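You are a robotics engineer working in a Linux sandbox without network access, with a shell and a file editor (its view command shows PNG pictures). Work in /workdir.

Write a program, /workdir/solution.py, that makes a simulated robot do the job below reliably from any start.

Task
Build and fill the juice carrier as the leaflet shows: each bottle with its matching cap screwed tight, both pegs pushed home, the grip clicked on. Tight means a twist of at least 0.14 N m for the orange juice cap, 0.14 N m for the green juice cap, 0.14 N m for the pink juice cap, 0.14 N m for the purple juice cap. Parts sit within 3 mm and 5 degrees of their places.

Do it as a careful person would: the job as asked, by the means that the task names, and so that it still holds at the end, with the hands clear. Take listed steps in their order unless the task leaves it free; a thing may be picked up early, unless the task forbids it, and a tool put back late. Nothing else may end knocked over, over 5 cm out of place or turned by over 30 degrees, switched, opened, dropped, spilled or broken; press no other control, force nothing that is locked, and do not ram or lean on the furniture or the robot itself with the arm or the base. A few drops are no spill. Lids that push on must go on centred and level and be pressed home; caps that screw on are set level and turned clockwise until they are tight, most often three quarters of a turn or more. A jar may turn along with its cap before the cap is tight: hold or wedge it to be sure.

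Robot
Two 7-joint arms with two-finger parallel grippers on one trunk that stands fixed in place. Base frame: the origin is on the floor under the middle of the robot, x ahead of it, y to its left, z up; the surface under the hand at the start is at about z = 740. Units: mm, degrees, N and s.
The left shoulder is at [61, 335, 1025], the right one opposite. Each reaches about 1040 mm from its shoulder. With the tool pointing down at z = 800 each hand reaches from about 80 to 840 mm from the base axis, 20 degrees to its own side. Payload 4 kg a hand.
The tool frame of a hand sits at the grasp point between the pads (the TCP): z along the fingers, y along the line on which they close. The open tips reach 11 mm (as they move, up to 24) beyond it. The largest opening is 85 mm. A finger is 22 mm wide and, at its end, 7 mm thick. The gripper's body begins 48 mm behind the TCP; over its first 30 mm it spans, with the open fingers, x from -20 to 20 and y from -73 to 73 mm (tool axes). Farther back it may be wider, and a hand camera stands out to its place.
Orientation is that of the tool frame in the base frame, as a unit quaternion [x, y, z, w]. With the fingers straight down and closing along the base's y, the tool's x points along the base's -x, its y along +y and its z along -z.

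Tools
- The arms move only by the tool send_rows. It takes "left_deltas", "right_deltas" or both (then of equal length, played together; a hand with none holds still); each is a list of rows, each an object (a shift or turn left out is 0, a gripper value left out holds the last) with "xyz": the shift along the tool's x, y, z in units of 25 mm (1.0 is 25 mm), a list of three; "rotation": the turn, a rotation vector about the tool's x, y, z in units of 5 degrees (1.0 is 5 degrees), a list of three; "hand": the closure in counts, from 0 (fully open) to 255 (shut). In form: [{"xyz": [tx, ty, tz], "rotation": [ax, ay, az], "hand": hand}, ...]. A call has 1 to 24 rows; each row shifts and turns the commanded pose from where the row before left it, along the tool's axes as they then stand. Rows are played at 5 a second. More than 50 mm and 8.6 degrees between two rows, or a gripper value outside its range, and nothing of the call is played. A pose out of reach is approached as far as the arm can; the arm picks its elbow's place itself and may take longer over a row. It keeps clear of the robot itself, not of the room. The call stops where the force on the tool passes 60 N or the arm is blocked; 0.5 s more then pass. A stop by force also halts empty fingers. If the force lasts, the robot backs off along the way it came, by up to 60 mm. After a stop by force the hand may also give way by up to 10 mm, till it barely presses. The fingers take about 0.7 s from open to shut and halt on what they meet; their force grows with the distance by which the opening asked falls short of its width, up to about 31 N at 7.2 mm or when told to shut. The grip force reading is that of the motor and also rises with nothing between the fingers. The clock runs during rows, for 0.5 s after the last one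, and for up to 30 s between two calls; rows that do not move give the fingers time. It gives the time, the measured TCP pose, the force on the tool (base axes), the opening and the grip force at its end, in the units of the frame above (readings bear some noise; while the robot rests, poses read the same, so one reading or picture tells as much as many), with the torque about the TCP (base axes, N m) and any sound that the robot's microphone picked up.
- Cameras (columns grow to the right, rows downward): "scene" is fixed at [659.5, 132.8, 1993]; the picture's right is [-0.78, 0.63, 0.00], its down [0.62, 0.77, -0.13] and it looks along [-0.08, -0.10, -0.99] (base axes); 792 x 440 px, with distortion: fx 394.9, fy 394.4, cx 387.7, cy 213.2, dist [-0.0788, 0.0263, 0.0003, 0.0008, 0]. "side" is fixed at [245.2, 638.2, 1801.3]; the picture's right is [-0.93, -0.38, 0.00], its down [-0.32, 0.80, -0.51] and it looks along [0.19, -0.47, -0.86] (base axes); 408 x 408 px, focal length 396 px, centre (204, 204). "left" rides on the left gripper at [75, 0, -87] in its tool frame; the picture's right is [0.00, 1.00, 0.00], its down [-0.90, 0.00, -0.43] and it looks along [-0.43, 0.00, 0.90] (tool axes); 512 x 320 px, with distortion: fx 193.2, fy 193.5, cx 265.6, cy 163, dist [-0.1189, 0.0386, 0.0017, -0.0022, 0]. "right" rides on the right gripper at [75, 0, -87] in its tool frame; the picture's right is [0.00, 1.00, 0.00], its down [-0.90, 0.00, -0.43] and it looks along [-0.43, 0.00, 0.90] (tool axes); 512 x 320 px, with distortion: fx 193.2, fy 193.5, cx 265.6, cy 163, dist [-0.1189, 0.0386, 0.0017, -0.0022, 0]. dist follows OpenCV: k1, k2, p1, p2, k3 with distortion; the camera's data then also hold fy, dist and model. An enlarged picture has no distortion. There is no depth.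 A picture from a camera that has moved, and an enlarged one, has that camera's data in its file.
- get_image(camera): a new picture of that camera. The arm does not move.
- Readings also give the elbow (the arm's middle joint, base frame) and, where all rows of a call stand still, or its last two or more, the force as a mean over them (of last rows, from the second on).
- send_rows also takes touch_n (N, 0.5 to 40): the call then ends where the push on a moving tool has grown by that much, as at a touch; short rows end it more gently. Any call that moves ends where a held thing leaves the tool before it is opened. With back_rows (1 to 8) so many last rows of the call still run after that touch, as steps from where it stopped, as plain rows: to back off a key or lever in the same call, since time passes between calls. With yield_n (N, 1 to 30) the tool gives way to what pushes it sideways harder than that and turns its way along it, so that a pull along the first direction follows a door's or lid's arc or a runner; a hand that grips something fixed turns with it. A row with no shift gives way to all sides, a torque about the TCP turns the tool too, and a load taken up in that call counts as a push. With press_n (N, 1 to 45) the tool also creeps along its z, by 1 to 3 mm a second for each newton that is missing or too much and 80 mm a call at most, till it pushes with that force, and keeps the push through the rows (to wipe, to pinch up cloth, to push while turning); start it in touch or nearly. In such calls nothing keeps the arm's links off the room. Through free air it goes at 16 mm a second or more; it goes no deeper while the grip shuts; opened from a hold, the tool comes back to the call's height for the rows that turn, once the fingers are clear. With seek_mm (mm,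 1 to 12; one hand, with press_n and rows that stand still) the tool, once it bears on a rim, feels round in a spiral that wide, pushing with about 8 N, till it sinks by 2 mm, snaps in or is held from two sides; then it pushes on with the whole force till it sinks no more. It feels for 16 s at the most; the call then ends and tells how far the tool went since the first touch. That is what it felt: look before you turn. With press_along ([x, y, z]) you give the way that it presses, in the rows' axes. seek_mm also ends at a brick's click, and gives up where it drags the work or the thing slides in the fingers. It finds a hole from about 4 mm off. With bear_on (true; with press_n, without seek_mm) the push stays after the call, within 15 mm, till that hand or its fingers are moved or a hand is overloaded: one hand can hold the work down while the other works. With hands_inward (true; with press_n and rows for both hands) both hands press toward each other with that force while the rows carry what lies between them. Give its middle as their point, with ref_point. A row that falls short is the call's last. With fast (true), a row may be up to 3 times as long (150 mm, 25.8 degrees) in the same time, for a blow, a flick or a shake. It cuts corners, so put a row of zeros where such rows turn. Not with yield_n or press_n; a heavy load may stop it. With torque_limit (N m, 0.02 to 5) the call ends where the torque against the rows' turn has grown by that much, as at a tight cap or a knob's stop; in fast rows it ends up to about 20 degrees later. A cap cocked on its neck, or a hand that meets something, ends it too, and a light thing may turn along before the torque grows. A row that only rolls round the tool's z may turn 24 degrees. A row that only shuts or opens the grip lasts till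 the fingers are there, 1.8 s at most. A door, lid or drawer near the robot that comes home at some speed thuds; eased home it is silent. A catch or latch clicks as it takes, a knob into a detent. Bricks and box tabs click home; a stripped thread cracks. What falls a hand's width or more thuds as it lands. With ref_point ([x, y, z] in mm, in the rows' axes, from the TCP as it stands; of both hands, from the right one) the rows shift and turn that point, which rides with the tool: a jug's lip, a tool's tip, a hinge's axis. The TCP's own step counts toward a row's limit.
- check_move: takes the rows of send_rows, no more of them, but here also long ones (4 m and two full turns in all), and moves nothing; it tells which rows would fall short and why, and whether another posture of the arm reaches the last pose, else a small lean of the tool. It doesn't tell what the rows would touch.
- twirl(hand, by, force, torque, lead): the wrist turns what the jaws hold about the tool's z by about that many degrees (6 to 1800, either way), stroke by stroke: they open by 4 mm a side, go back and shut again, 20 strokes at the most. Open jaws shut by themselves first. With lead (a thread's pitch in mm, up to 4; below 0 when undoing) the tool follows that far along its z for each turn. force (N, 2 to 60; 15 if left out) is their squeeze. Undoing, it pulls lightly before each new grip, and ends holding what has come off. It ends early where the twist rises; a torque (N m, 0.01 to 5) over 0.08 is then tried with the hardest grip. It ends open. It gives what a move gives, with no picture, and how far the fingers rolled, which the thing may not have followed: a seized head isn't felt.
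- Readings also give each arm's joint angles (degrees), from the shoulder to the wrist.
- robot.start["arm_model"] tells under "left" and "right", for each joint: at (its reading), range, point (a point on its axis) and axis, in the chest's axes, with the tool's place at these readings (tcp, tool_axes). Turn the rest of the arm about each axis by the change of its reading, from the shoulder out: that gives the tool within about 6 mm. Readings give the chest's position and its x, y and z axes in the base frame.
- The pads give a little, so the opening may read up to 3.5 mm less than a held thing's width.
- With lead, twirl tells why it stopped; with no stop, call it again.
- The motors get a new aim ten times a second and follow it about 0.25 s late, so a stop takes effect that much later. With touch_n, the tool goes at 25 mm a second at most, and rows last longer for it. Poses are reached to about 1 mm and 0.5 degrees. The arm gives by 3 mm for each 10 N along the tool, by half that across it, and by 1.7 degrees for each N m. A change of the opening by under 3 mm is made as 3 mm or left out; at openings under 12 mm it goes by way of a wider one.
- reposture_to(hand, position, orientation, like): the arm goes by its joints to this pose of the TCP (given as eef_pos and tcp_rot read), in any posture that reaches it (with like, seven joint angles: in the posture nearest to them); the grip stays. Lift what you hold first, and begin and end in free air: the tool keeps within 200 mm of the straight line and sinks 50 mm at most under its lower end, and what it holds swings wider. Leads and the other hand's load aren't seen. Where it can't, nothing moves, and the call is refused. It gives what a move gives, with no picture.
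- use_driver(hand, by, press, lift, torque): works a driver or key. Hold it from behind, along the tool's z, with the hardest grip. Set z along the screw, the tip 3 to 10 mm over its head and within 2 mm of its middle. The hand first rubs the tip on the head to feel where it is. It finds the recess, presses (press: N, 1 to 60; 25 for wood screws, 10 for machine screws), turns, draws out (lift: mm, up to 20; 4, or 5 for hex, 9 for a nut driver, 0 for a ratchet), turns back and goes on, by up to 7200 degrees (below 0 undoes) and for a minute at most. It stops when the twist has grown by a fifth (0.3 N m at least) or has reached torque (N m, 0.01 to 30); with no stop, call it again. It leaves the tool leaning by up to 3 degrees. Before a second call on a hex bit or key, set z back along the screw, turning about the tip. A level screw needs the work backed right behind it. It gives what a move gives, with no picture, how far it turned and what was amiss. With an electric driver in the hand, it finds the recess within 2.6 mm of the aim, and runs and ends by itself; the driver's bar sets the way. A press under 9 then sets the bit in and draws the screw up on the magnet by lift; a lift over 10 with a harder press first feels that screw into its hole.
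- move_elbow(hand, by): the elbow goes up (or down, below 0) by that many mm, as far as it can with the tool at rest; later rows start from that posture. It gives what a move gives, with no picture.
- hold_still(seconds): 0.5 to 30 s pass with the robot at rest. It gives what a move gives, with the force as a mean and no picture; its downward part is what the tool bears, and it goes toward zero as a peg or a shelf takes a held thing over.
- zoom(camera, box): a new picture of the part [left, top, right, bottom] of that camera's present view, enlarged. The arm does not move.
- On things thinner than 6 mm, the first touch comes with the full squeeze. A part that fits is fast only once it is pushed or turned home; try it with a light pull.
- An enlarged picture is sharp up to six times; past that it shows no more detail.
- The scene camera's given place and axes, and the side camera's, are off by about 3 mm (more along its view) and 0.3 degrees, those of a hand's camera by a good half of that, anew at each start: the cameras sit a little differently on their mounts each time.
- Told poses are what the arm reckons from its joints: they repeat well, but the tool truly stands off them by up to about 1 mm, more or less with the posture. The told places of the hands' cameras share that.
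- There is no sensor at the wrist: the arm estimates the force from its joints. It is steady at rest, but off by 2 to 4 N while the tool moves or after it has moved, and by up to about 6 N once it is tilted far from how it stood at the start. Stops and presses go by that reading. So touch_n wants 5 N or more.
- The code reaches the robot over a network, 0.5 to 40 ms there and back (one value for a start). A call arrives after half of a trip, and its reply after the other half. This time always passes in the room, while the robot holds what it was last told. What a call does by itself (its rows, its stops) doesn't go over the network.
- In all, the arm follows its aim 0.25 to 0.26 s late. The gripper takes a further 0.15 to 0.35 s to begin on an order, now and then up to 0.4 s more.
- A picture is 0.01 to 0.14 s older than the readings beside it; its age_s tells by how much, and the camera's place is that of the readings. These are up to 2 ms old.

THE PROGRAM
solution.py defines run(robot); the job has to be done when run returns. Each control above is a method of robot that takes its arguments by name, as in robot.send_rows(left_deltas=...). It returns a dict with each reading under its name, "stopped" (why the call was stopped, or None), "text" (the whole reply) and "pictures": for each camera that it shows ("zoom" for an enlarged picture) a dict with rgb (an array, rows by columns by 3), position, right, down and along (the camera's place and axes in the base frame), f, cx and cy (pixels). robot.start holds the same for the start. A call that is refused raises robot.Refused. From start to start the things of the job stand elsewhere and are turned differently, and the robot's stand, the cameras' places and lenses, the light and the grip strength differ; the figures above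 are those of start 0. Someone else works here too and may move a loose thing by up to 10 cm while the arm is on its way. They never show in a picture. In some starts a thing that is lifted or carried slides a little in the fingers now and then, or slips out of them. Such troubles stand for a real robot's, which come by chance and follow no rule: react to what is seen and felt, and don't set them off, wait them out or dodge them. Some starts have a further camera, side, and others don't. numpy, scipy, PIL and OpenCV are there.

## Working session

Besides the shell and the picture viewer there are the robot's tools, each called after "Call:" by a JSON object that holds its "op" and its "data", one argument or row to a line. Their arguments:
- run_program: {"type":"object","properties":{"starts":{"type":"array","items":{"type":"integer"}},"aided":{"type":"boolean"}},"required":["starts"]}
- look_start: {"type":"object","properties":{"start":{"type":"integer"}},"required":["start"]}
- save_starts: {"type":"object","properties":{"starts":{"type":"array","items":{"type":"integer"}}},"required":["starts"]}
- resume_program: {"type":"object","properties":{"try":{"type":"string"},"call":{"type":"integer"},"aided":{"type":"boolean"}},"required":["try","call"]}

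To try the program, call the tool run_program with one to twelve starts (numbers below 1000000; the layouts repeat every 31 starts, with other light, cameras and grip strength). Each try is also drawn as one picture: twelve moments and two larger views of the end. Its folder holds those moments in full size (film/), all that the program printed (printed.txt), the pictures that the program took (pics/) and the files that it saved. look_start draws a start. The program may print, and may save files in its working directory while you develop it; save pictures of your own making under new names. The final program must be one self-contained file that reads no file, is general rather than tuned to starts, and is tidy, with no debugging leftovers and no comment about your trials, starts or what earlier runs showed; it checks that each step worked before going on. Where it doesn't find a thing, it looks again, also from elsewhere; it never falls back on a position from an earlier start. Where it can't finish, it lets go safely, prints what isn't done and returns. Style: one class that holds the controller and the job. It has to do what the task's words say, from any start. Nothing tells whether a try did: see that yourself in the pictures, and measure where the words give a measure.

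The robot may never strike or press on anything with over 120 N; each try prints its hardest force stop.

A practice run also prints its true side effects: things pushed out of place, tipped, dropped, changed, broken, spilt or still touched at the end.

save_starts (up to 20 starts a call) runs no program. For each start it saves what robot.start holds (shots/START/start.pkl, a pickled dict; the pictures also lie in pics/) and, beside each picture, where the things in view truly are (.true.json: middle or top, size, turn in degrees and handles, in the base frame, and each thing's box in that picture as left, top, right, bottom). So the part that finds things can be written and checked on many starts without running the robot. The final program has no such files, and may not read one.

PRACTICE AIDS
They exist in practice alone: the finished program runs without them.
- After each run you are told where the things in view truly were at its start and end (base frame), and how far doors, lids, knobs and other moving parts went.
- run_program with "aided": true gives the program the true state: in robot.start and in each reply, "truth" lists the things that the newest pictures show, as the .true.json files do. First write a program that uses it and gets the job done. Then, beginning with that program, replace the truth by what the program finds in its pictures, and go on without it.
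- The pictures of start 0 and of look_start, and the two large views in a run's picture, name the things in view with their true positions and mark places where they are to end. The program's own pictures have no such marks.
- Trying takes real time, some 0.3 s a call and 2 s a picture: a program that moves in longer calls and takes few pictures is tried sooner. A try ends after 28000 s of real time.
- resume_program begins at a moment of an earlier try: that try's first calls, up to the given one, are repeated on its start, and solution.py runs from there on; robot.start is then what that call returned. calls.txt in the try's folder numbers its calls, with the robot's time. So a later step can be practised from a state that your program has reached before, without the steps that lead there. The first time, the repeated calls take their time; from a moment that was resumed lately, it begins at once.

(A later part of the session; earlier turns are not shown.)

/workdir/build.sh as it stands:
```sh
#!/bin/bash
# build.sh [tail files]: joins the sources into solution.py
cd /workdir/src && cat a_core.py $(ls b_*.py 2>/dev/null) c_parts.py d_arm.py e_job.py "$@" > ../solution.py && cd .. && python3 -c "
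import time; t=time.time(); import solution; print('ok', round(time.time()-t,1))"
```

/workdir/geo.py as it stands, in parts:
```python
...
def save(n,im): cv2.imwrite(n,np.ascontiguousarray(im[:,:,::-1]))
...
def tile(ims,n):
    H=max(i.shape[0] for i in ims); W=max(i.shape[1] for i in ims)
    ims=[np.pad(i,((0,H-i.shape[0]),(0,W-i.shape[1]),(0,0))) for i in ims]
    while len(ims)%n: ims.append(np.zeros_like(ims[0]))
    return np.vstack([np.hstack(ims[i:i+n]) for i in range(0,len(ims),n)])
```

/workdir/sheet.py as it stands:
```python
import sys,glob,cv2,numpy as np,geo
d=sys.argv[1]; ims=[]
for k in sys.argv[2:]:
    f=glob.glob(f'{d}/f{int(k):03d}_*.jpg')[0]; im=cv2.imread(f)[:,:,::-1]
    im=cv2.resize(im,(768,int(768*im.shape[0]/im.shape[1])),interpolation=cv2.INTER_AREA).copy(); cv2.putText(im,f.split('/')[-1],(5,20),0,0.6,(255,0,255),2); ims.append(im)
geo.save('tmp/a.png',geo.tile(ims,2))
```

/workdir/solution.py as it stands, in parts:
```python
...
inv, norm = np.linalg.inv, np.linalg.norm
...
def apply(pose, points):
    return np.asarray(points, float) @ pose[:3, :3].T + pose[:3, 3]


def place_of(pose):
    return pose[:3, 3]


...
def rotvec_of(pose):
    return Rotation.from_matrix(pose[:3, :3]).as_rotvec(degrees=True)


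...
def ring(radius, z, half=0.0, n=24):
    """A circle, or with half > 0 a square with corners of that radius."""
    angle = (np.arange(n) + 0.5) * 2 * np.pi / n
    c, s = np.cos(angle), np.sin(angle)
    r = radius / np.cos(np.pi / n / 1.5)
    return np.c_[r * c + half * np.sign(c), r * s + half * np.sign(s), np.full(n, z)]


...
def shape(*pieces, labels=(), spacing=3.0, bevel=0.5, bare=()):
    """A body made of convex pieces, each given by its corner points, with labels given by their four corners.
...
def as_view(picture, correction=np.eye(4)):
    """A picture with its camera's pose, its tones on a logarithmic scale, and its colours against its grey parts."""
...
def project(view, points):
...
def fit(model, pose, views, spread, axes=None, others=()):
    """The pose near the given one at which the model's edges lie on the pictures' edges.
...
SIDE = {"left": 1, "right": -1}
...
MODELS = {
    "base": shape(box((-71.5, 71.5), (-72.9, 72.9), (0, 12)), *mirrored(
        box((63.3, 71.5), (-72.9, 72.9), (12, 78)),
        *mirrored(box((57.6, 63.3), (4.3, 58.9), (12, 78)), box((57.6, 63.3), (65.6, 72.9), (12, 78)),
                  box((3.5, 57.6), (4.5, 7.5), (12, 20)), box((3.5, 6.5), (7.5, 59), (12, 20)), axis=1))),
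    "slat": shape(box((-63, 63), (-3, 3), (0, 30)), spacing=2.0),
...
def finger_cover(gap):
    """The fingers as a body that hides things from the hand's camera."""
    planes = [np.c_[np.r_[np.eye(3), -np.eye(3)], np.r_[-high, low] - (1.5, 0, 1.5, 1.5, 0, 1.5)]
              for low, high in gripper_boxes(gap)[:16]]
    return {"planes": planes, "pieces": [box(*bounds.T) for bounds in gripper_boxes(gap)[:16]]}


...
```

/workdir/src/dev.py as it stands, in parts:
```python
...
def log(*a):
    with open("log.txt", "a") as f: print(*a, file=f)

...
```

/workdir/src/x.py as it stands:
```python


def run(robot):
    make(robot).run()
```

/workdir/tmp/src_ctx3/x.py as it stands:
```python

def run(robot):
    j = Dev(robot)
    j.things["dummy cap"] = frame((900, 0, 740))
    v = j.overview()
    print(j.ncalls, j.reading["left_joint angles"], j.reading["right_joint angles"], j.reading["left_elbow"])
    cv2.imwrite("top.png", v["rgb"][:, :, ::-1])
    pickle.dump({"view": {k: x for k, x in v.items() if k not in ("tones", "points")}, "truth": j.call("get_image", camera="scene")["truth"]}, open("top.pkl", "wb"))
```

View /workdir/tmp/a.png

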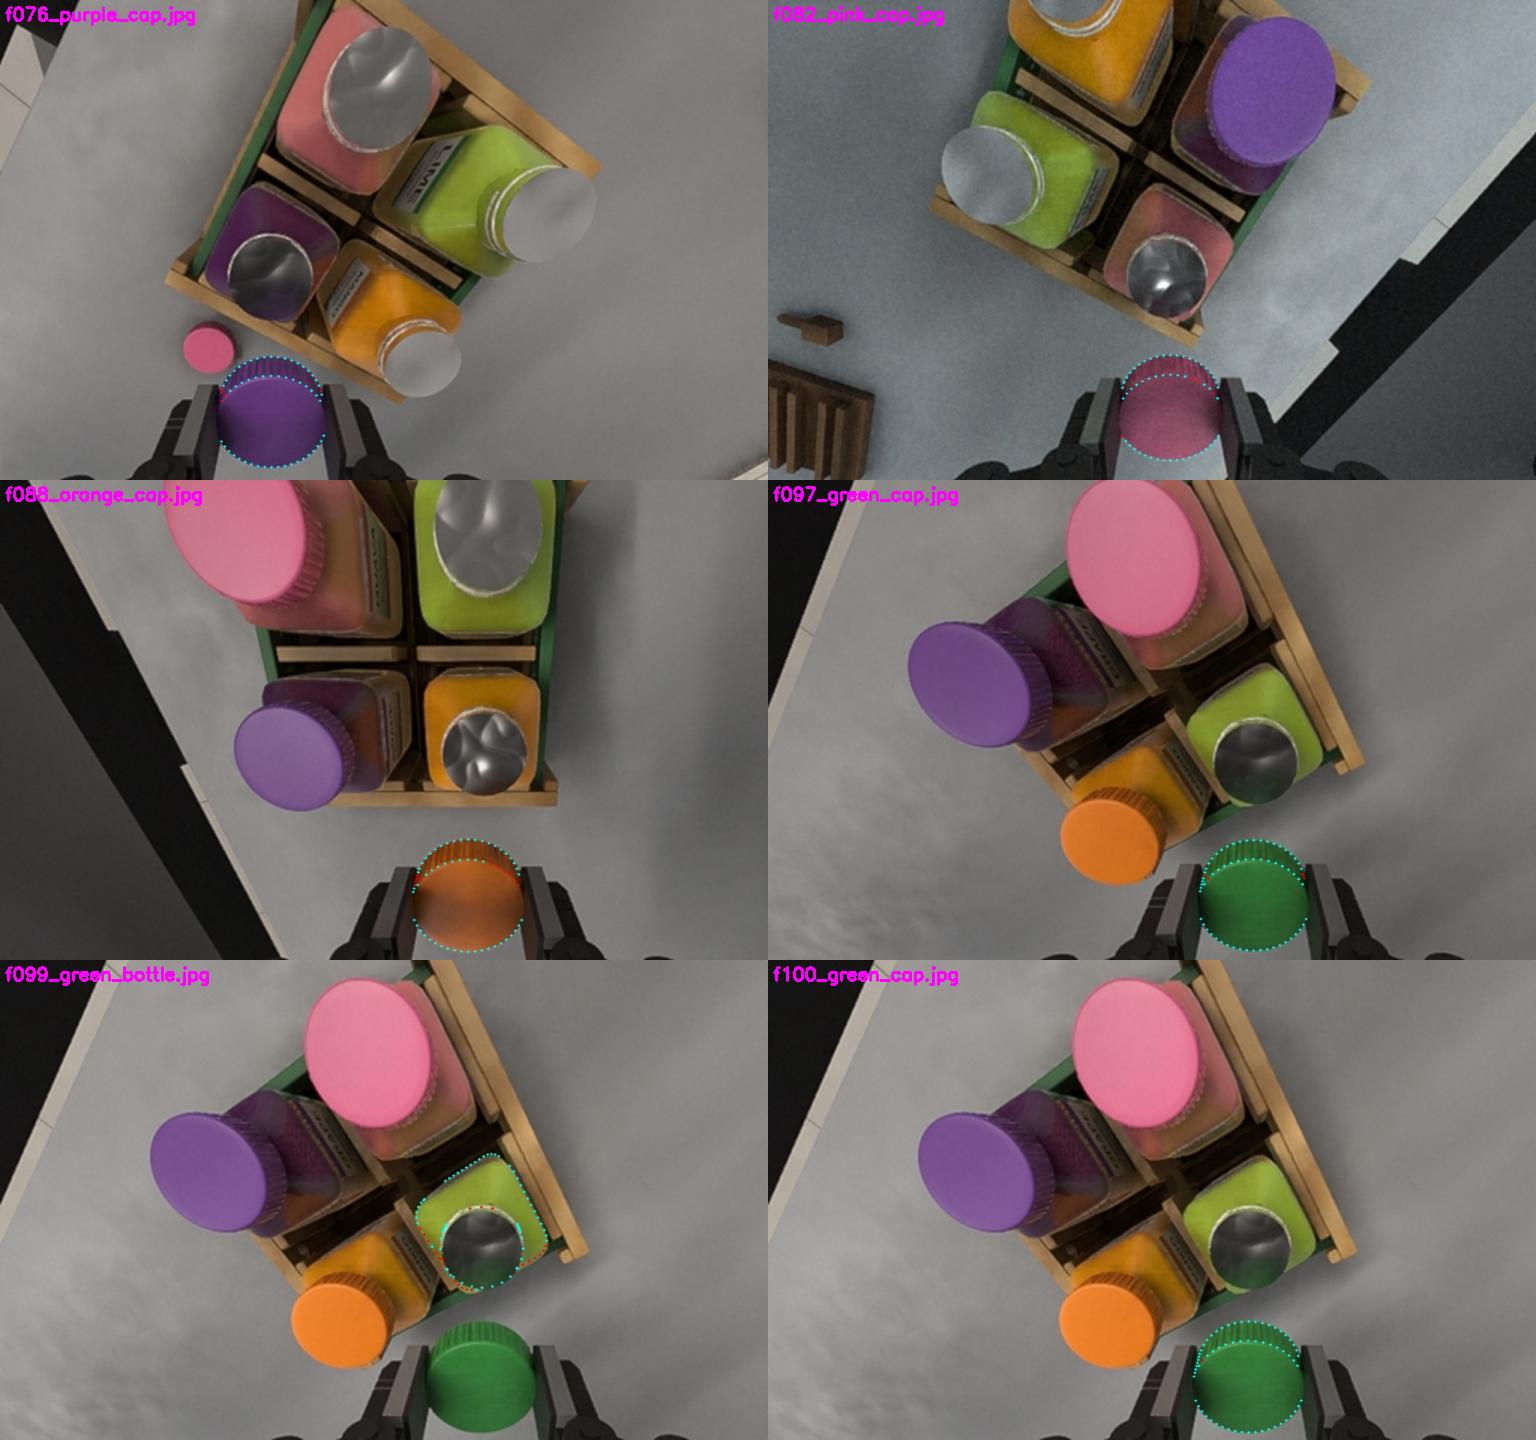

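```bash
cd /workdir && ./build.sh dev.py x.py && cat > t16.py <<'E'
import pickle,glob,numpy as np,cv2,geo
from solution import *
import solution as S
np.set_printoptions(precision=2,suppress=True,linewidth=200)
def load(f):
    d=pickle.load(open(f,'rb')); v=d['view']
    pose=v['pose']; w=as_view({k:x for k,x in v.items() if k!='pose'}); w['pose']=pose
    hand=min(SIDE,key=lambda h:norm(place_of(d['tools'][h])-place_of(pose)))
    w['covers']=[(finger_cover(d['gaps'][hand]),d['tools'][hand])]
    return d,w,hand
if __name__=='__main__':
  ims=[]
  for run in ('031_start1','031_start2'):
    for l in open(f'runs/{run}/log.txt'):
        if 'check_load' in l and ' cap' in l:
            k=l.split()[0]; d,v,hand=load(f'runs/{run}/{k}.pkl'); tool=d['tools'][hand]
            print(run,k,d['name'],hand,'old in tool',place_of(inv(tool)@d['old']),'new',place_of(inv(tool)@d['new']), rotvec_of(inv(d['old'])@d['new']), 'f',round(v['f']))
            for r,h,bev in ((18.5,14,0.5),(18.2,14,0.5),(18.5,14,1.5),(18.0,14,1.0)):
                m=shape(np.vstack([ring(r, 0, n=48), ring(r, h, n=48)]), spacing=1.0,bevel=bev)
                res=fit(m,d['old'],[v],(1.5,.4,1.5,.4,2,.4),tool)
                print('    ',r,h,bev,place_of(inv(tool)@res['pose'])-place_of(inv(tool)@d['old']),round(res['support'],2))
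            uv=project(v,apply(d['old'],MODELS['cap']['corners'])); lo=(uv.min(0)-12).astype(int); hi=(uv.max(0)+12).astype(int)
            im=cv2.resize(v['rgb'][lo[1]:hi[1],lo[0]:hi[0]],None,fx=5,fy=5,interpolation=cv2.INTER_CUBIC).copy()
            for p in uv: cv2.circle(im,tuple(int(t) for t in (p-lo+0.5)*5),1,(255,255,0),-1)
            ims.append(cv2.resize(im,(500,500)))
  geo.save('tmp/a.png',geo.tile(ims[:9],3))
E
python3 t16.py
```

```text
ok 1.0
031_start1 f076 purple cap right old in tool [-0.44 -0.   26.14] new [-1.56 -0.01 26.08] [0.28 0.16 0.  ] f 248
     18.5 14 0.5 [-1.2   0.02  0.05] 0.86
     18.2 14 0.5 [-0.43  0.04 -1.02] 0.88
     18.5 14 1.5 [-0.45  0.03 -1.22] 0.86
     18.0 14 1.0 [ 0.54  0.04 -2.43] 0.87
031_start1 f082 pink cap right old in tool [ 0.81  0.   24.35] new [ 0.21 -0.12 24.67] [-0.11 -0.24  0.  ] f 247
     18.5 14 0.5 [-0.66 -0.15  0.42] 0.86
     18.2 14 0.5 [ 0.13 -0.14 -0.67] 0.78
     18.5 14 1.5 [ 0.1  -0.12 -0.88] 0.84
     18.0 14 1.0 [ 1.06 -0.11 -2.07] 0.86
031_start1 f088 orange cap right old in tool [-1.07  0.   26.21] new [-1.62 -0.05 26.34] [ 0.49  0.77 -0.  ] f 354
     18.5 14 0.5 [-0.56 -0.08 -0.1 ] 0.9
     18.2 14 0.5 [ 0.26 -0.06 -1.  ] 0.76
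     18.5 14 1.5 [-0.89 -0.25 -0.56] 0.55
     18.0 14 1.0 [-0.63 -0.34 -1.06] 0.62
031_start1 f092 green cap right old in tool [-1.66  0.   26.38] new [-2.57  0.33 26.92] [-0.35  0.64 -0.02] f 584
     18.5 14 0.5 [-0.95  0.34  0.6 ] 0.85
     18.2 14 0.5 [ 0.06  0.38 -0.83] 0.79
     18.5 14 1.5 [-0.21  0.38 -0.7 ] 0.97
     18.0 14 1.0 [ 1.13  0.42 -2.47] 0.84
031_start1 f097 green cap right old in tool [-0.14 -0.   25.88] new [-1.3   0.15 26.67] [0.25 0.56 0.  ] f 343
     18.5 14 0.5 [-1.12  0.17  0.95] 0.66
     18.2 14 0.5 [-0.1   0.2  -0.43] 0.7
     18.5 14 1.5 [-0.55  0.18 -0.1 ] 0.84
     18.0 14 1.0 [ 0.85  0.21 -1.88] 0.73
031_start2 f076 purple cap right old in tool [ 0.53  0.   25.48] new [-1.69 -0.21 28.16] [0.81 1.27 0.  ] f 248
     18.5 14 0.5 [-1.5  -0.21  1.87] 0.97
     18.2 14 0.5 [-0.91 -0.23  0.96] 0.93
     18.5 14 1.5 [-0.83 -0.23  0.65] 0.97
     18.0 14 1.0 [ 0.01 -0.21 -0.45] 0.92
031_start2 f082 pink cap left old in tool [-1.21  0.   26.38] new [-2.15  0.   27.85] [-0.51  0.29  0.  ] f 245
     18.5 14 0.5 [-1.43  0.09  2.25] 0.94
     18.2 14 0.5 [-0.71  0.09  1.24] 0.92
     18.5 14 1.5 [-0.61  0.09  0.91] 0.91
     18.0 14 1.0 [ 0.3   0.08 -0.26] 0.94
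031_start2 f088 orange cap right old in tool [ 0.51  0.   25.27] new [-0.62 -0.1  25.98] [0.29 0.44 0.  ] f 248
     18.5 14 0.5 [-1.44 -0.07  1.05] 0.82
     18.2 14 0.5 [-0.74 -0.03  0.05] 0.81
     18.5 14 1.5 [-0.74  0.   -0.16] 0.88
     18.0 14 1.0 [ 0.22  0.01 -1.38] 0.81
031_start2 f091 orange cap right old in tool [-0.62 -0.1  25.98] new [-0.87  0.08 26.52] [0.04 0.19 0.  ] f 247
     18.5 14 0.5 [-0.44  0.2   0.77] 0.84
     18.2 14 0.5 [ 0.3   0.23 -0.26] 0.83
     18.5 14 1.5 [ 0.37  0.27 -0.56] 0.88
     18.0 14 1.0 [ 1.24  0.26 -1.67] 0.84
031_start2 f097 green cap right old in tool [ 0.15  0.   24.34] new [-2.47 -0.1  27.33] [ 1.54  0.85 -0.  ] f 246
     18.5 14 0.5 [-1.74 -0.07  2.04] 0.92
     18.2 14 0.5 [-1.21 -0.11  1.2 ] 0.87
     18.5 14 1.5 [-1.11 -0.1   0.86] 0.95
     18.0 14 1.0 [-0.23 -0.1  -0.27] 0.9
031_start2 f100 green cap right old in tool [-2.47 -0.1  27.33] new [-2.6   0.07 27.2 ] [-0.03  0.04  0.  ] f 247
     18.5 14 0.5 [-0.11  0.17 -0.15] 0.97
     18.2 14 0.5 [ 0.66  0.17 -1.21] 0.96
     18.5 14 1.5 [ 0.8   0.16 -1.58] 0.99
     18.0 14 1.0 [ 1.6   0.14 -2.57] 0.93
```

View /workdir/tmp/a.png

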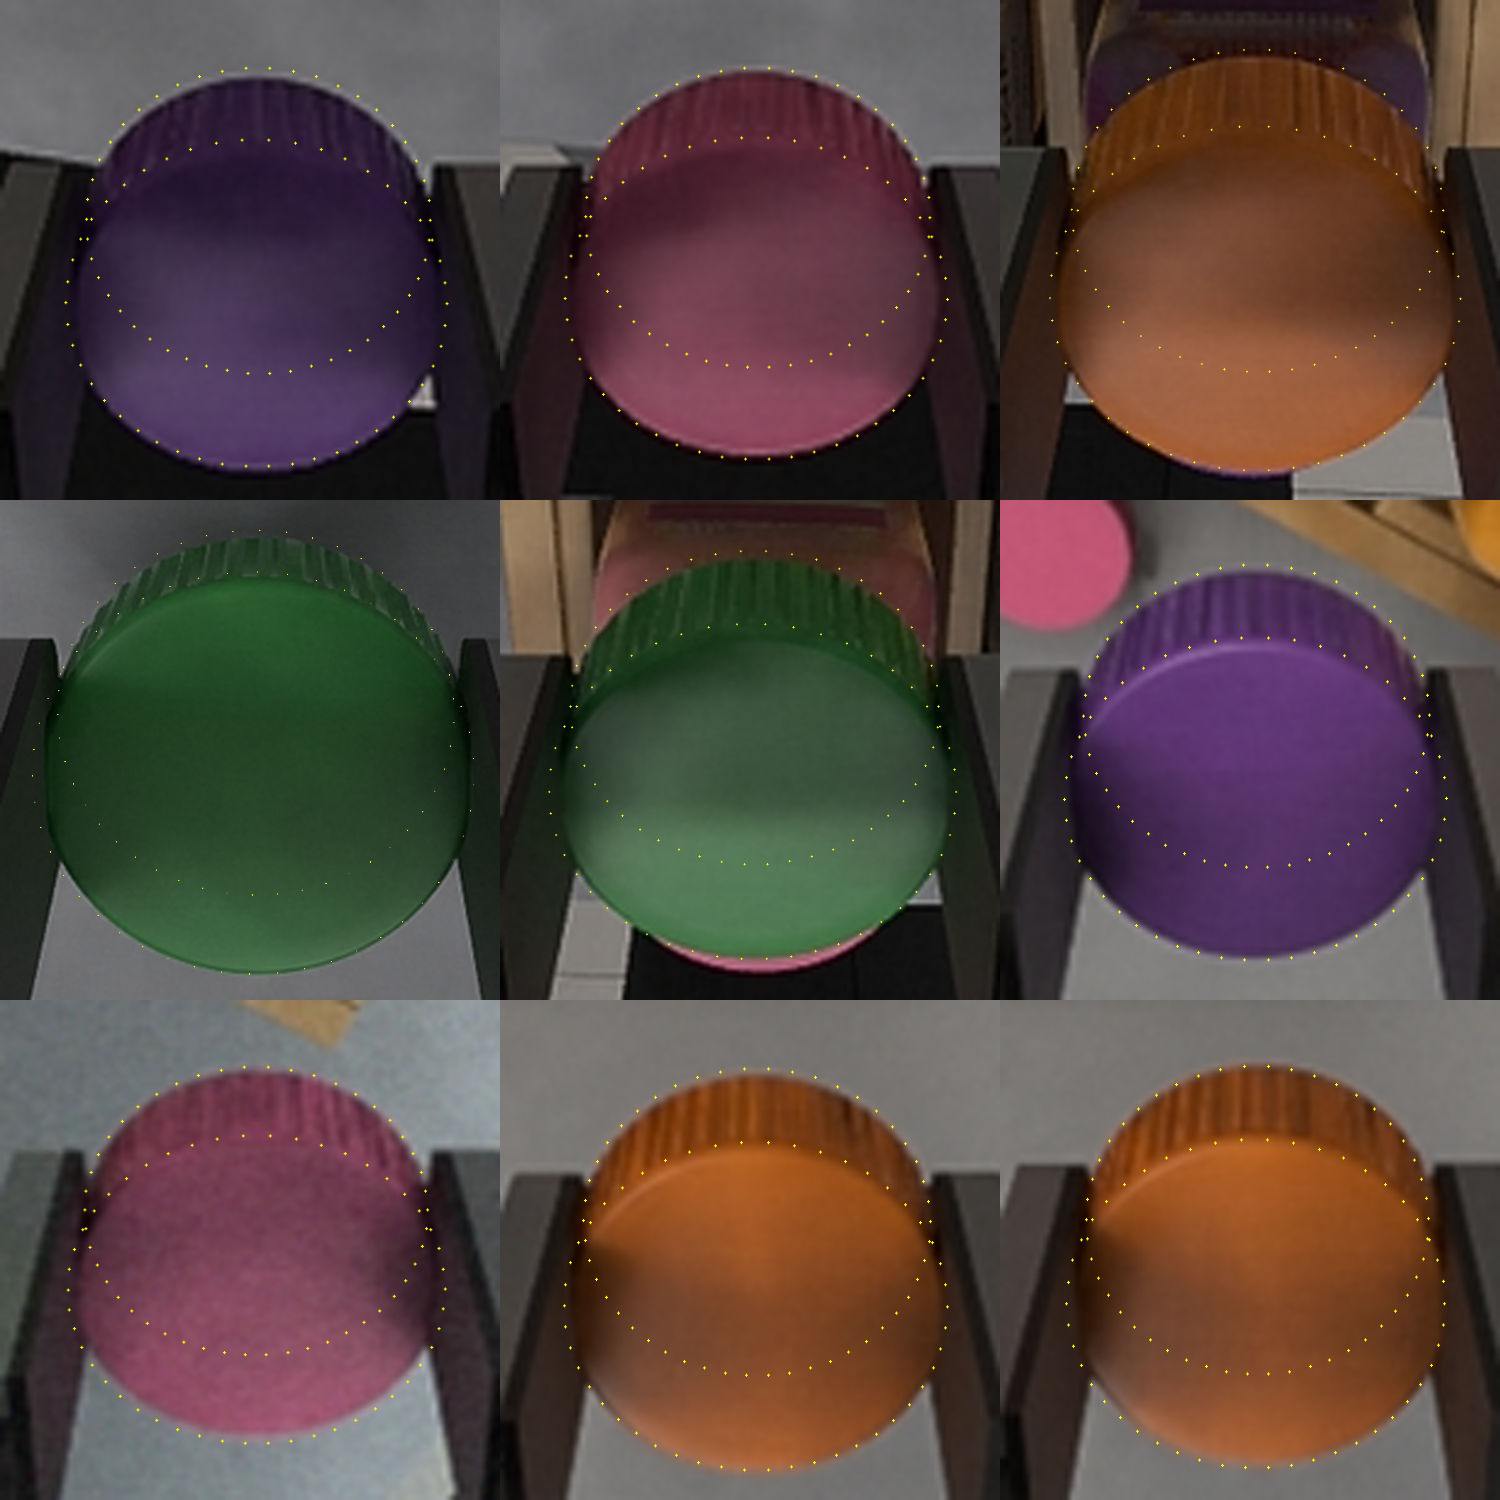

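```bash
cd /workdir && grep -v "stops so far" runs/031_start1/log.txt | cut -c1-250 | awk '/== purple cap/{p=1} p' | grep -v "line_up base" | head -120
```

```text
== purple cap call 276 clock 458.3 real 489 cpu 54
  f072 top: lel 0.77 bab 0.62 rar 0.57 puc 0.88 pic 1.03 orc 0.85 grc 1.12 pe1 0.95 pe2 0.86 grg 0.58
  truth: lime juice bottle (450, 18, 811, -80, 0)
   take purple cap right [ 645. -455.  765.   -0.    0. -240.] [-12.  55.   0.  72.   0.  53. -48.]
  f073 inspect purple cap: sup 0.88/77 col 1.00 at [ 646.3 -459.7  739.7] 0.0 d [ 1.8 -4.4 -0.3] [ 0. -0.  0.]
   [289] shut right 36.6 [-0.6 -0.1 -0.1]
  f075 line_up purple bottle: sup 0.80/82 col 0.19 at [395.5 -55.3 751.9] 9.8 d [0.9 0.1 0.3] [-0.  -0.  -0.2]
  f076 check_load purple cap: sup 0.86/66 col -1.00 at [354.7 -63.4 885.2] 69.6 d [-0.5  1.   0.1] [0.3 0.2 0. ]
   [296] stopped in row 4 (right hand): TOUCH; the commanded pose now lies on the row's line, as fa [] 
   [296] lower short 7.8 [-0.9 -1.   0.1]
   [297] twirl 900 the twist at the wrist rose to the torque asked for 442.0 ['fingers rolled: 442.0', 'strokes: 5']
   [298] shut right 36.6 [-1.5  0.9 -0.9]
   [299] press [([394.5, -54.8, 883.4], [-1.6, -1.6, 7.4], 0.56)]
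  f077 inspect base: sup 0.76/290 col 0.69 at [425.  -20.3 739.6] 93.8 d [-2.5 -2.8 -0.1] [ 0.   0.  -6.2]
== pink cap call 304 clock 545.5 real 607 cpu 61
  f078 top: lel 0.77 bab 0.65 rar 0.57 pic 1.05 orc 0.84 grc 1.13 pe1 0.95 pe2 0.82 grg 0.61
  truth: carrier base (426, -21, 779, 94, 0); plain slat (363, -25, 767, -86, 0); green slat (363, -25, 797, -86, 0); plain slat+ (488, -17, 767, -86, 0); green slat+ (488, -17, 797, -86, 0); cross divider (426, -21, 782, 4, 0); mango juice bottle (4
   take pink cap right [ 634. -205.  765.   -0.    0. -210.] [ 13.  54.   0.  74.   0.  51. -43.]
  f079 inspect pink cap: sup 0.84/77 col 1.00 at [ 635.7 -206.8  739.9] 0.0 d [ 1.7 -2.1 -0.1] [0. 0. 0.]
   [317] shut right 36.6 [-0.4  0.  -1. ]
  f081 line_up pink bottle: sup 0.67/76 col 0.33 at [390.6   9.5 751.9] 94.3 d [ 0.1 -0.7  0.2] [-0.   0.   0.4]
  f082 check_load pink cap: sup 0.81/64 col -1.00 at [347.8   6.  883.9] 33.8 d [-0.5  0.4 -0.3] [-0.1 -0.2  0. ]
   [324] stopped in row 4 (right hand): TOUCH; the commanded pose now lies on the row's line, as fa [] 
   [324] lower short 8.0 [-1.1 -1.  -0.1]
   [325] twirl 900 the twist at the wrist rose to the torque asked for 441.0 ['fingers rolled: 441.0', 'strokes: 5']
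   [326] shut right 36.6 [ 0.2  0.1 -1.2]
   [327] press [([391.2, 9.7, 882.0], [-1.1, -1.2, 7.9], 0.66)]
  f083 inspect base: sup 0.84/312 col 0.47 at [425.4 -20.3 739.7] 92.8 d [-0.  -0.2  0. ] [ 0.  -0.  -1.1]
== orange cap call 332 clock 636.5 real 729 cpu 69
  f084 top: lel 0.77 bab 0.66 rar 0.71 orc 0.83 grc 1.12 pe1 0.94 pe2 0.86 grg 0.56
  truth: green slat (363, -23, 797, -87, 0); guava juice bottle (391, 10, 811, -89, 0); pink juice cap (391, 10, 865, -31, 0)
   take orange cap right [ 641. -291.  765.   -0.    0. -210.] [  4.  54.   0.  76.   0.  51. -34.]
  f085 inspect orange cap: sup 0.95/77 col 0.75 at [ 642.4 -294.2  739.8] 0.0 d [ 1.1 -3.2 -0.2] [0. 0. 0.]
   [346] shut right 36.6 [-1.3 -0.6  0.5]
  f087 line_up orange bottle: sup 0.67/69 col 0.48 at [460.3 -51.3 751.5] 92.8 d [-0.8  0.2 -0.1] [ 0. -0. -0.]
  f088 check_load orange cap: sup 0.76/66 col -1.00 at [420.3 -52.4 884. ] 33.0 d [-0.4  0.3 -0.1] [ 0.5  0.8 -0. ]
   [353] stopped in row 5 (right hand): TOUCH; the commanded pose now lies on the row's line, as fa [] 
   [353] lower short 7.8 [-0.4 -0.3 -0.7]
   [354] twirl 900 the twist at the wrist rose to the torque asked for 440.0 ['fingers rolled: 440.0', 'strokes: 5']
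   [355] shut right 36.3 [-0.1  0.1  0. ]
   [356] press [([460.3, -48.4, 884.0], [-1.6, -0.8, 7.3], 0.46)]
  f089 inspect base: sup 0.87/261 col 0.81 at [428.1 -17.9 739.3] 90.6 d [ 2.2 -2.5 -0.2] [-0.  -0.  -2.3]
== green cap call 361 clock 726.3 real 856 cpu 78
  f090 top: lel 0.77 bab 0.71 rar 0.69 grc 1.13 pe1 0.93 pe2 0.87 grg 0.60
  truth: carrier base (428, -18, 779, 91, 0); plain slat (365, -19, 767, -89, 0); green slat (365, -19, 797, -89, 0); plain slat+ (491, -18, 767, -89, 0); green slat+ (491, -18, 797, -89, 0); cross divider (428, -19, 782, 1, 0); mango juice bottle (4
   take green cap right [ 799. -162.  767.    4.  -11. -160.] [13. 70.  0. 38. -2. 60.  8.]
  f091 inspect green cap: sup 0.85/48 col 1.00 at [ 804.  -162.   739.7] 0.0 d [ 1.6 -1.3 -0.3] [0. 0. 0.]
   [374] shut right 36.6 [-0.5  1.2 -0.2]
  f092 check_load green cap: sup 0.87/69 col -1.00 at [ 579.5 -226.1  758.7] 30.0 d [-0.6 -0.6 -0.7] [-0.3  0.6 -0. ]
   [379] stopped in row 5 (right hand): TOUCH; the commanded pose now lies on the row's line, as fa [] 
   [379] lower short 0.6 [-1.3  0.9  1.8]
  f093 top: lel 0.77 bab 0.72 rar 0.57 grc 0.90 pe1 0.94 pe2 0.87 grg 0.58
  truth: green juice cap (580, -226, 747, 76, 0)
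   take green cap right [ 580. -225.  765.    0.   -0. -180.] [ 12.  49.   0.  88.   0.  43. -12.]
  f094 inspect green cap: sup 0.96/77 col 1.00 at [ 580.1 -225.3  739.8] 30.0 d [-0.1  0.1 -0.2] [0. 0. 0.]
   [394] shut right 36.3 [-0.4  0.2 -1.5]
  f096 line_up green bottle: sup 0.66/67 col 0.55 at [461.5  13.5 751.8] 90.7 d [-0.8 -0.8  0.1] [ 0.  -0.   0.1]
  f097 check_load green cap: sup 0.78/65 col -1.00 at [419.9  13.7 883.4] 30.8 d [-1.1  0.4 -0.8] [0.2 0.6 0. ]
   [401] stopped in row 6 (right hand): TOUCH; the commanded pose now lies on the row's line, as fa [] 
   [401] lower short 7.3 [-1.5 -0.4 -1. ]
   [402] twirl 900 the twist at the wrist rose to the torque asked for 437.0 ['fingers rolled: 437.0', 'strokes: 5']
   [403] shut right 36.3 [-0.5  0.3 -0.8]
   [404] press [([461.3, 15.3, 885.1], [-1.0, -1.8, 8.0], 0.69)]
  f098 inspect base: sup 0.70/308 col 0.31 at [423.1 -10.2 739.7] 80.0 d [7.9 4.7 0.1] [ -0.    0.  -10.5]
== handle call 409 clock 840.4 real 1016 cpu 89
  f099 top: lel 0.77 bab 0.70 rar 0.56 pe1 0.94 pe2 0.86 grg 0.57
  truth: carrier base (423, -10, 779, 80, 0); plain slat (361, 0, 767, -100, 0); green slat (361, 1, 797, -100, 0); plain slat+ (485, -21, 767, -100, 0); green slat+ (485, -22, 797, -100, 0); cross divider (423, -11, 782, -10, 0); mango juice bottle 
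  f100 inspect base: sup 0.88/275 col 0.75 at [422.7 -10.1 739.5] 80.0 d [ 0.1  0.4 -0.2] [ 0. -0. -0.]
   take handle right [ 774.  234.  927.    1.  -90. -269.] [ 54.  83.   0.  35. -71. -59. -34.]
   [421] reposture right [ 61.  61.   0.  56. -75. -63. -30.] [60.4, 60.0, 0.8, 57.6, -75.0, -62.7, -31.4] None []
  f101 inspect handle: sup 0.75/291 col 0.93 at [788.8 236.  751.5] -89.8 d [-1.8  0.6 -0.3] [ 0.  -0.  -0.5]
   [426] shut right 20.0 [-1.5  1.9  0.1]
  f103 check_load handle: sup 0.72/218 col -1.00 at [422.7  -9.2 885.2] -100.0 d [ 0.2  0.7 -0.2] [ 0.2 -0.2  0. ]
   [433] lower short -0.1 [ 0.5  1.9 -2.2]
   [436] lower short -0.5 [ 0.4  2.4 -2.7]
   [439] lower short 0.8 [-0.1  2.   0.8]
  f104 misfit base: sup 0.86/159 col 0.97 at [423.3 -10.3 739.4] 79.8 d [-0.1 -0.7 -0.2] [-0.   0.  -0.2]
  f105 misfit handle: sup 0.76/185 col 0.82 at [423.6  -9.2 751.4] -100.5 d [-1.1  0.1  0.1] [-0.3 -0.1 -0.3]
== peg 1 call 442 clock 900.6 real 1085 cpu 95
   [444] reposture right [51. 17.  0. 78.  0. 85. 15.] [48.8, 16.9, -1.7, 78.2, 0.6, 84.8, 15.0] None []
  f106 top: lel 0.77 bab 0.84 rar 0.67 pe1 0.93 pe2 0.85 grg 0.58
  truth: handle board (423, -10, 844, -100, 0)
   take peg 1 left [647. 336. 767.   0.   0. 189.] [-0. 54.  0. 75.  0. 51. -8.]
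  f107 inspect peg 1: sup 0.95/103 col 0.92 at [647.3 334.5 739.8] 7.9 d [ 0.6 -1.1 -0.2] [ 0.   0.  -0.6]
   [458] shut left 15.9 [ 0.4 -0.3  1.1]
  f108 check_load peg 1: sup 0.82/57 col -1.00 at [579.4 400.8 760.4] 0.3 d [-0.9 -0.3 -0.2] [-0.1  0.1  0.1]
   [463] lower short 1.0 [ 0.1 -0.9  1.2]
  f109 top: lel 0.77 bab 0.84 rar 0.68 pe1 0.82 pe2 0.86 grg 0.60
  truth: locking peg+ (571, 401, 748, 0, 0)
   take peg 1 left [594. 401. 769.  -0.  28. 180.] [-6. 70.  0. 44.  2. 94.  5.]
  f110 inspect peg 1: sup 0.87/91 col 0.99 at [581.3 400.8 739.5] 0.2 d [ 0.3  0.2 -0.5] [ 0.  -0.  -0.1]
   [478] shut left 0.0 [ 1.  -0.5  1. ]
!! peg 1 Setback('the fingers missed the peg 1')
== drawing back call 479 clock 959.5 real 1143 cpu 104
== peg 1 call 480 clock 960.8 real 1144 cpu 104
  f111 top: lel 0.77 bab 0.85 rar 0.66 pe1 0.71 AT [506, 343, 740] -4 d95 pe2 0.87 grg 0.60
  truth: locking peg+ (497, 342, 748, -6, 0)
   take peg 1 left [520. 342. 769.   2.  28. 176.] [ 0. 59.  0. 70.  2. 79.  3.]
  f112 inspect peg 1: sup 0.86/91 col 0.99 at [507.  340.6 739.5] -6.4 d [ 0.9 -2.2 -0.5] [-0.  -0.  -2.4]
   [493] shut left 15.9 [ 0.9 -1.1  0.8]
  f114 check_load peg 1: sup 0.79/39 col -1.00 at [443.5  99.9 793. ] 79.9 d [-0.  -0.2  0.2] [-0.1 -0.4  0.1]
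   [498] lower short 1.5 [2.  2.8 0.3]
  f115 start_peg base: sup 0.87/109 col 0.97 at [421.7 -18.5 739.1] 79.8 d [-7.5 -0.2 -0.2] [ 0.   0.  -0.3]
  f116 check_load peg 1: sup 0.83/30 col -1.00 at [438.9  77.4 792. ] 80.1 d [ 0.1 -0.  -0.1] [-0.  -0.5 -0. ]
== peg 2 call 501 clock 990.8 real 1180 cpu 109
  f117 top: lel 0.77 bab 0.78 rar 0.66 pe2 0.67 grg 0.59
  truth: carrier base (422, -18, 779, 80, 0); plain slat (360, -7, 767, -100, 0); green slat (360, -7, 797, -100, 0); plain slat+ (483, -29, 767, -100, 0); green slat+ (483, -29, 797, -100, 0); cross divider (422, -18, 782, -10, 0); handle board (422
   take peg 2 left [421. 117. 767. -18.   9. 244.] [ 17.  42.   0. 111. -35.  36. -50.]
  f118 inspect peg 2: sup 0.79/121 col 0.96 at [426.5 103.1 739.6] -38.5 d [ 1.4 -1.7 -0.4] [-0.   0.  -0.2]
   [514] shut left 39.6 [-1.5  0.2  1.2]
  f119 check_load peg 2: sup 0.28/94 col -1.00 at [505.6 199.3 761.7] -0.1 d [ 0.1 -0.2  1. ] [-0.2 -0.  -0. ]
   [519] lower short 1.9 [-0.7 -0.3  5.9]
  f120 top: lel 0.77 bab 0.82 rar 0.68 pe2 0.74 grg 0.58
  truth: locking peg (495, 200, 748, -12, 0)
   take peg 2 left [519. 199. 769.   0.  28. 180.] [ 13.  61.   0.  66.  -6.  81. -10.]
  f121 inspect peg 2: sup 0.81/101 col 0.92 at [505.8 197.5 739.7] -11.7 d [ 0.4 -1.7 -0.3] [ -0.   -0.  -11.4]
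   [534] shut left 15.9 [ 0.6 -0.8  0.3]
  f123 check_load peg 2: sup 0.83/41 col -1.00 at [ 402.8 -126.4  789.2] -100.1 d [-2.9 -0.2 -1. ] [-0.   0.9  0.1]
   [540] lower short 2.6 [ 0.1 -5.5 -0.7]
  f124 start_peg base: sup 0.94/106 col 0.69 at [422.6 -10.9 739.1] 79.4 d [ 6.3  0.1 -0.1] [-0.   0.  -0.2]
```

```bash
cd /workdir && grep -v "stops so far" runs/031_start1/log.txt | cut -c1-270 | awk '/f124 start_peg/{p=1} p' | head -48; python3 sheet.py runs/031_start1 115 116 119 123 124 125
```

```text
  f124 start_peg base: sup 0.94/106 col 0.69 at [422.6 -10.9 739.1] 79.4 d [ 6.3  0.1 -0.1] [-0.   0.  -0.2]
  f125 check_load peg 2: sup 0.87/30 col -1.00 at [ 405.  -106.9  790.6] -100.2 d [0.2 0.  0.2] [ 0.  -0.4  0. ]
== pressing the pegs call 543 clock 1054.2 real 1253 cpu 120
  f126 top: lel 0.77 bab 0.84 rar 0.69 grg 0.59
  truth: carrier base (423, -11, 779, 80, 0); plain slat (361, -1, 767, -100, 0); green slat (361, 0, 797, -100, 0); plain slat+ (484, -23, 767, -100, 0); green slat+ (484, -23, 797, -100, 0); cross divider (423, -12, 782, -10, 0); handle board (423, -11, 844, -100, 0);
  f127 inspect base: sup 0.88/148 col 0.94 at [421.7 -11.2 739. ] 79.6 d [-0.5  0.8 -0.1] [ 0.  -0.   0.1]
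   [559] press [([444.9, 112.7, 813.1], [0.5, -1.2, -0.1], -0.08), ([401.6, -136.6, 814.9], [-1.2, 1.3, -0.1], -0.1)]
   [560] press [([443.8, 111.8, 813.1], [1.0, 1.5, 0.3], -0.13), ([402.0, -135.5, 814.6], [-1.7, -2.5, 0.1], -0.06)]
   [561] press [([443.7, 109.8, 812.8], [1.5, 4.2, -0.1], 0.04), ([402.1, -134.4, 813.6], [-1.9, -6.7, -0.4], -0.06)]
   [562] press [([444.1, 108.8, 812.3], [1.8, 5.8, 0.4], 0.2), ([403.0, -132.4, 813.5], [-2.0, -7.7, -0.9], 0.12)]
   [563] press [([443.3, 107.1, 812.6], [1.9, 6.6, 0.1], 0.16), ([403.2, -131.2, 813.1], [-1.7, -10.5, -0.2], 0.02)]
   [564] press [([443.0, 103.8, 812.1], [1.8, 6.4, -0.7], 0.16), ([403.8, -127.5, 812.8], [-2.6, -9.7, 0.5], 0.17)]
   [565] press [([443.2, 101.2, 812.2], [2.2, 7.1, -0.3], -0.06), ([404.0, -125.5, 812.8], [-3.1, -9.6, 0.0], -0.02)]
   [566] press [([443.2, 101.1, 813.2], [2.1, 9.9, 0.0], 0.06), ([405.3, -125.2, 813.0], [-3.9, -11.9, 0.2], -0.04)]
   [567] press [([443.2, 100.8, 813.3], [1.4, 14.9, 1.1], 0.02), ([405.4, -122.8, 813.1], [-4.2, -12.1, -0.3], -0.15)]
   [568] press [([443.1, 100.7, 813.3], [2.1, 17.4, 1.8], 0.07), ([405.3, -122.1, 811.7], [-5.8, -15.8, 0.4], -0.13)]
   [569] press [([443.1, 100.6, 813.4], [1.5, 20.9, 2.0], 0.07), ([405.3, -121.8, 811.3], [-7.2, -18.9, 0.1], -0.07)]
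   [570] press [([443.5, 100.4, 813.5], [2.1, 25.1, 2.9], 0.05), ([405.4, -121.7, 811.3], [-8.2, -23.2, 0.5], -0.05)]
   [571] press [([443.6, 100.4, 813.5], [2.4, 27.9, 2.9], 0.05), ([405.6, -121.5, 811.4], [-9.2, -27.1, 1.6], -0.05)]
   [572] press [([444.8, 100.3, 813.7], [2.7, 32.3, 5.4], 0.11), ([406.4, -121.1, 811.3], [-9.0, -30.8, 2.3], -0.03)]
   [573] press [([444.8, 100.2, 813.7], [2.7, 36.6, 5.8], 0.01), ([406.4, -120.8, 811.3], [-10.2, -35.0, 3.6], -0.04)]
   [574] press [([444.8, 100.1, 813.8], [3.6, 39.2, 5.9], 0.02), ([406.5, -120.4, 811.6], [-10.9, -39.0, 4.3], -0.02)]
   [575] press [([447.8, 100.1, 813.8], [3.7, 40.5, 7.4], -0.09), ([407.3, -119.5, 811.4], [-12.0, -41.5, 4.9], -0.07)]
   [576] press [([452.1, 100.7, 813.8], [4.2, 39.9, 10.3], 0.08), ([408.4, -117.4, 811.5], [-11.8, -42.5, 5.1], -0.07)]
   [577] press [([453.6, 101.2, 813.7], [3.2, 42.4, 11.2], -0.17), ([408.3, -116.2, 811.7], [-12.4, -45.0, 5.9], 0.0)]
   [578] press [([462.9, 102.4, 812.5], [1.0, -0.7, 0.0], -0.1), ([407.9, -113.3, 811.6], [-1.4, -3.0, -0.4], 0.12)]
   [579] press [([443.1, 106.0, 815.1], [0.3, -1.0, 0.1], 0.01), ([400.8, -126.9, 815.4], [-0.8, 2.7, -0.1], -0.17)]
   [580] press [([447.6, 125.7, 814.9], [-0.8, -1.8, -0.6], -0.06), ([397.1, -146.6, 815.2], [-0.4, 1.6, -1.0], 0.09)]
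   [581] press [([451.4, 151.7, 868.9], [-0.2, -2.0, 0.1], 0.03), ([392.3, -171.8, 869.9], [-0.3, 1.1, 0.1], -0.01)]
  f128 misfit base: sup 0.44/210 col 0.84 at [423.1 -12.3 739.7] 74.7 d [-0.8 -1.6  0.6] [-0.  -0.  -4.9]
  f129 misfit peg 1: sup 0.11/61 col 0.36 at [444.1  64.7 793.3] 74.6 d [-0.4 -0.1  1.3] [-0.  -0.1 -0.1]
!! pressing the pegs Setback('the peg 1 is not in the carrier')
== drawing back call 583 clock 1105.1 real 1336 cpu 125
== peg 1 call 585 clock 1107.9 real 1338 cpu 125
  f130 top: lel 0.77 bab 0.83 AT [433, 0, 740] 74 d15 rar 0.67 pe1 0.31 AT [440, 87, 740] -30 d999 grg 0.59
  truth: carrier base (433, -2, 779, 74, 0); plain slat (373, 14, 767, -105, 0); green slat (373, 15, 797, -106, 0); plain slat+ (494, -19, 767, -106, 0); green slat+ (493, -19, 797, -106, 0); cross divider (433, -2, 782, -15, 0); handle board (433, -2, 845, -105, 0); l
   take peg 1 left [433.  98. 767. -19.   6. 252.] [ 19.  42.   0. 110. -39.  33. -57.]
  f131 inspect peg 1: sup 0.08/101 col 0.00 at [434.4  83.7 740.1] -28.7 d [-3.  -5.9  0.1] [0.  0.  1.2]
!! peg 1 Setback('the peg 1 is not where it was')
== drawing back call 596 clock 1126.9 real 1362 cpu 132
== peg 1 call 597 clock 1128.3 real 1362 cpu 132
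  f132 top: lel 0.77 bab 0.83 rar 0.68 pe1 0.12 AT [596, 218, 740] -83 d999 grg 0.60 pe1 0.00 AT [0, 0, 740] 0 d999 pe1 0.00 AT [0, 0, 740] 0 d999 pe1 0.27 AT [465, 75, 740] 165 d999
   take peg 1 left [477.  81. 767. -34.   9.  75.] [ 10.  50.   0. 102. -53.  45. 139.]
  f133 inspect peg 1: sup 0.13/93 col 0.02 at [466.8  72.8 740. ] 165.5 d [-2.4  1.2  0. ] [-0.  -0.   0.1]
!! peg 1 Setback('the peg 1 is not where it was')
== drawing back call 614 clock 1157.9 real 1394 cpu 141
== peg 1 call 615 clock 1159.3 real 1395 cpu 141
  f134 top: lel 0.78 bab 0.83 rar 0.69 pe1 0.10 AT [596, 221, 740] -82 d999 grg 0.55 pe1 0.00 AT [0, 0, 740] 0 d999 pe1 0.00 AT [0, 0, 740] 0 d999 pe1 0.28 AT [465, 75, 740] 170 d999
```

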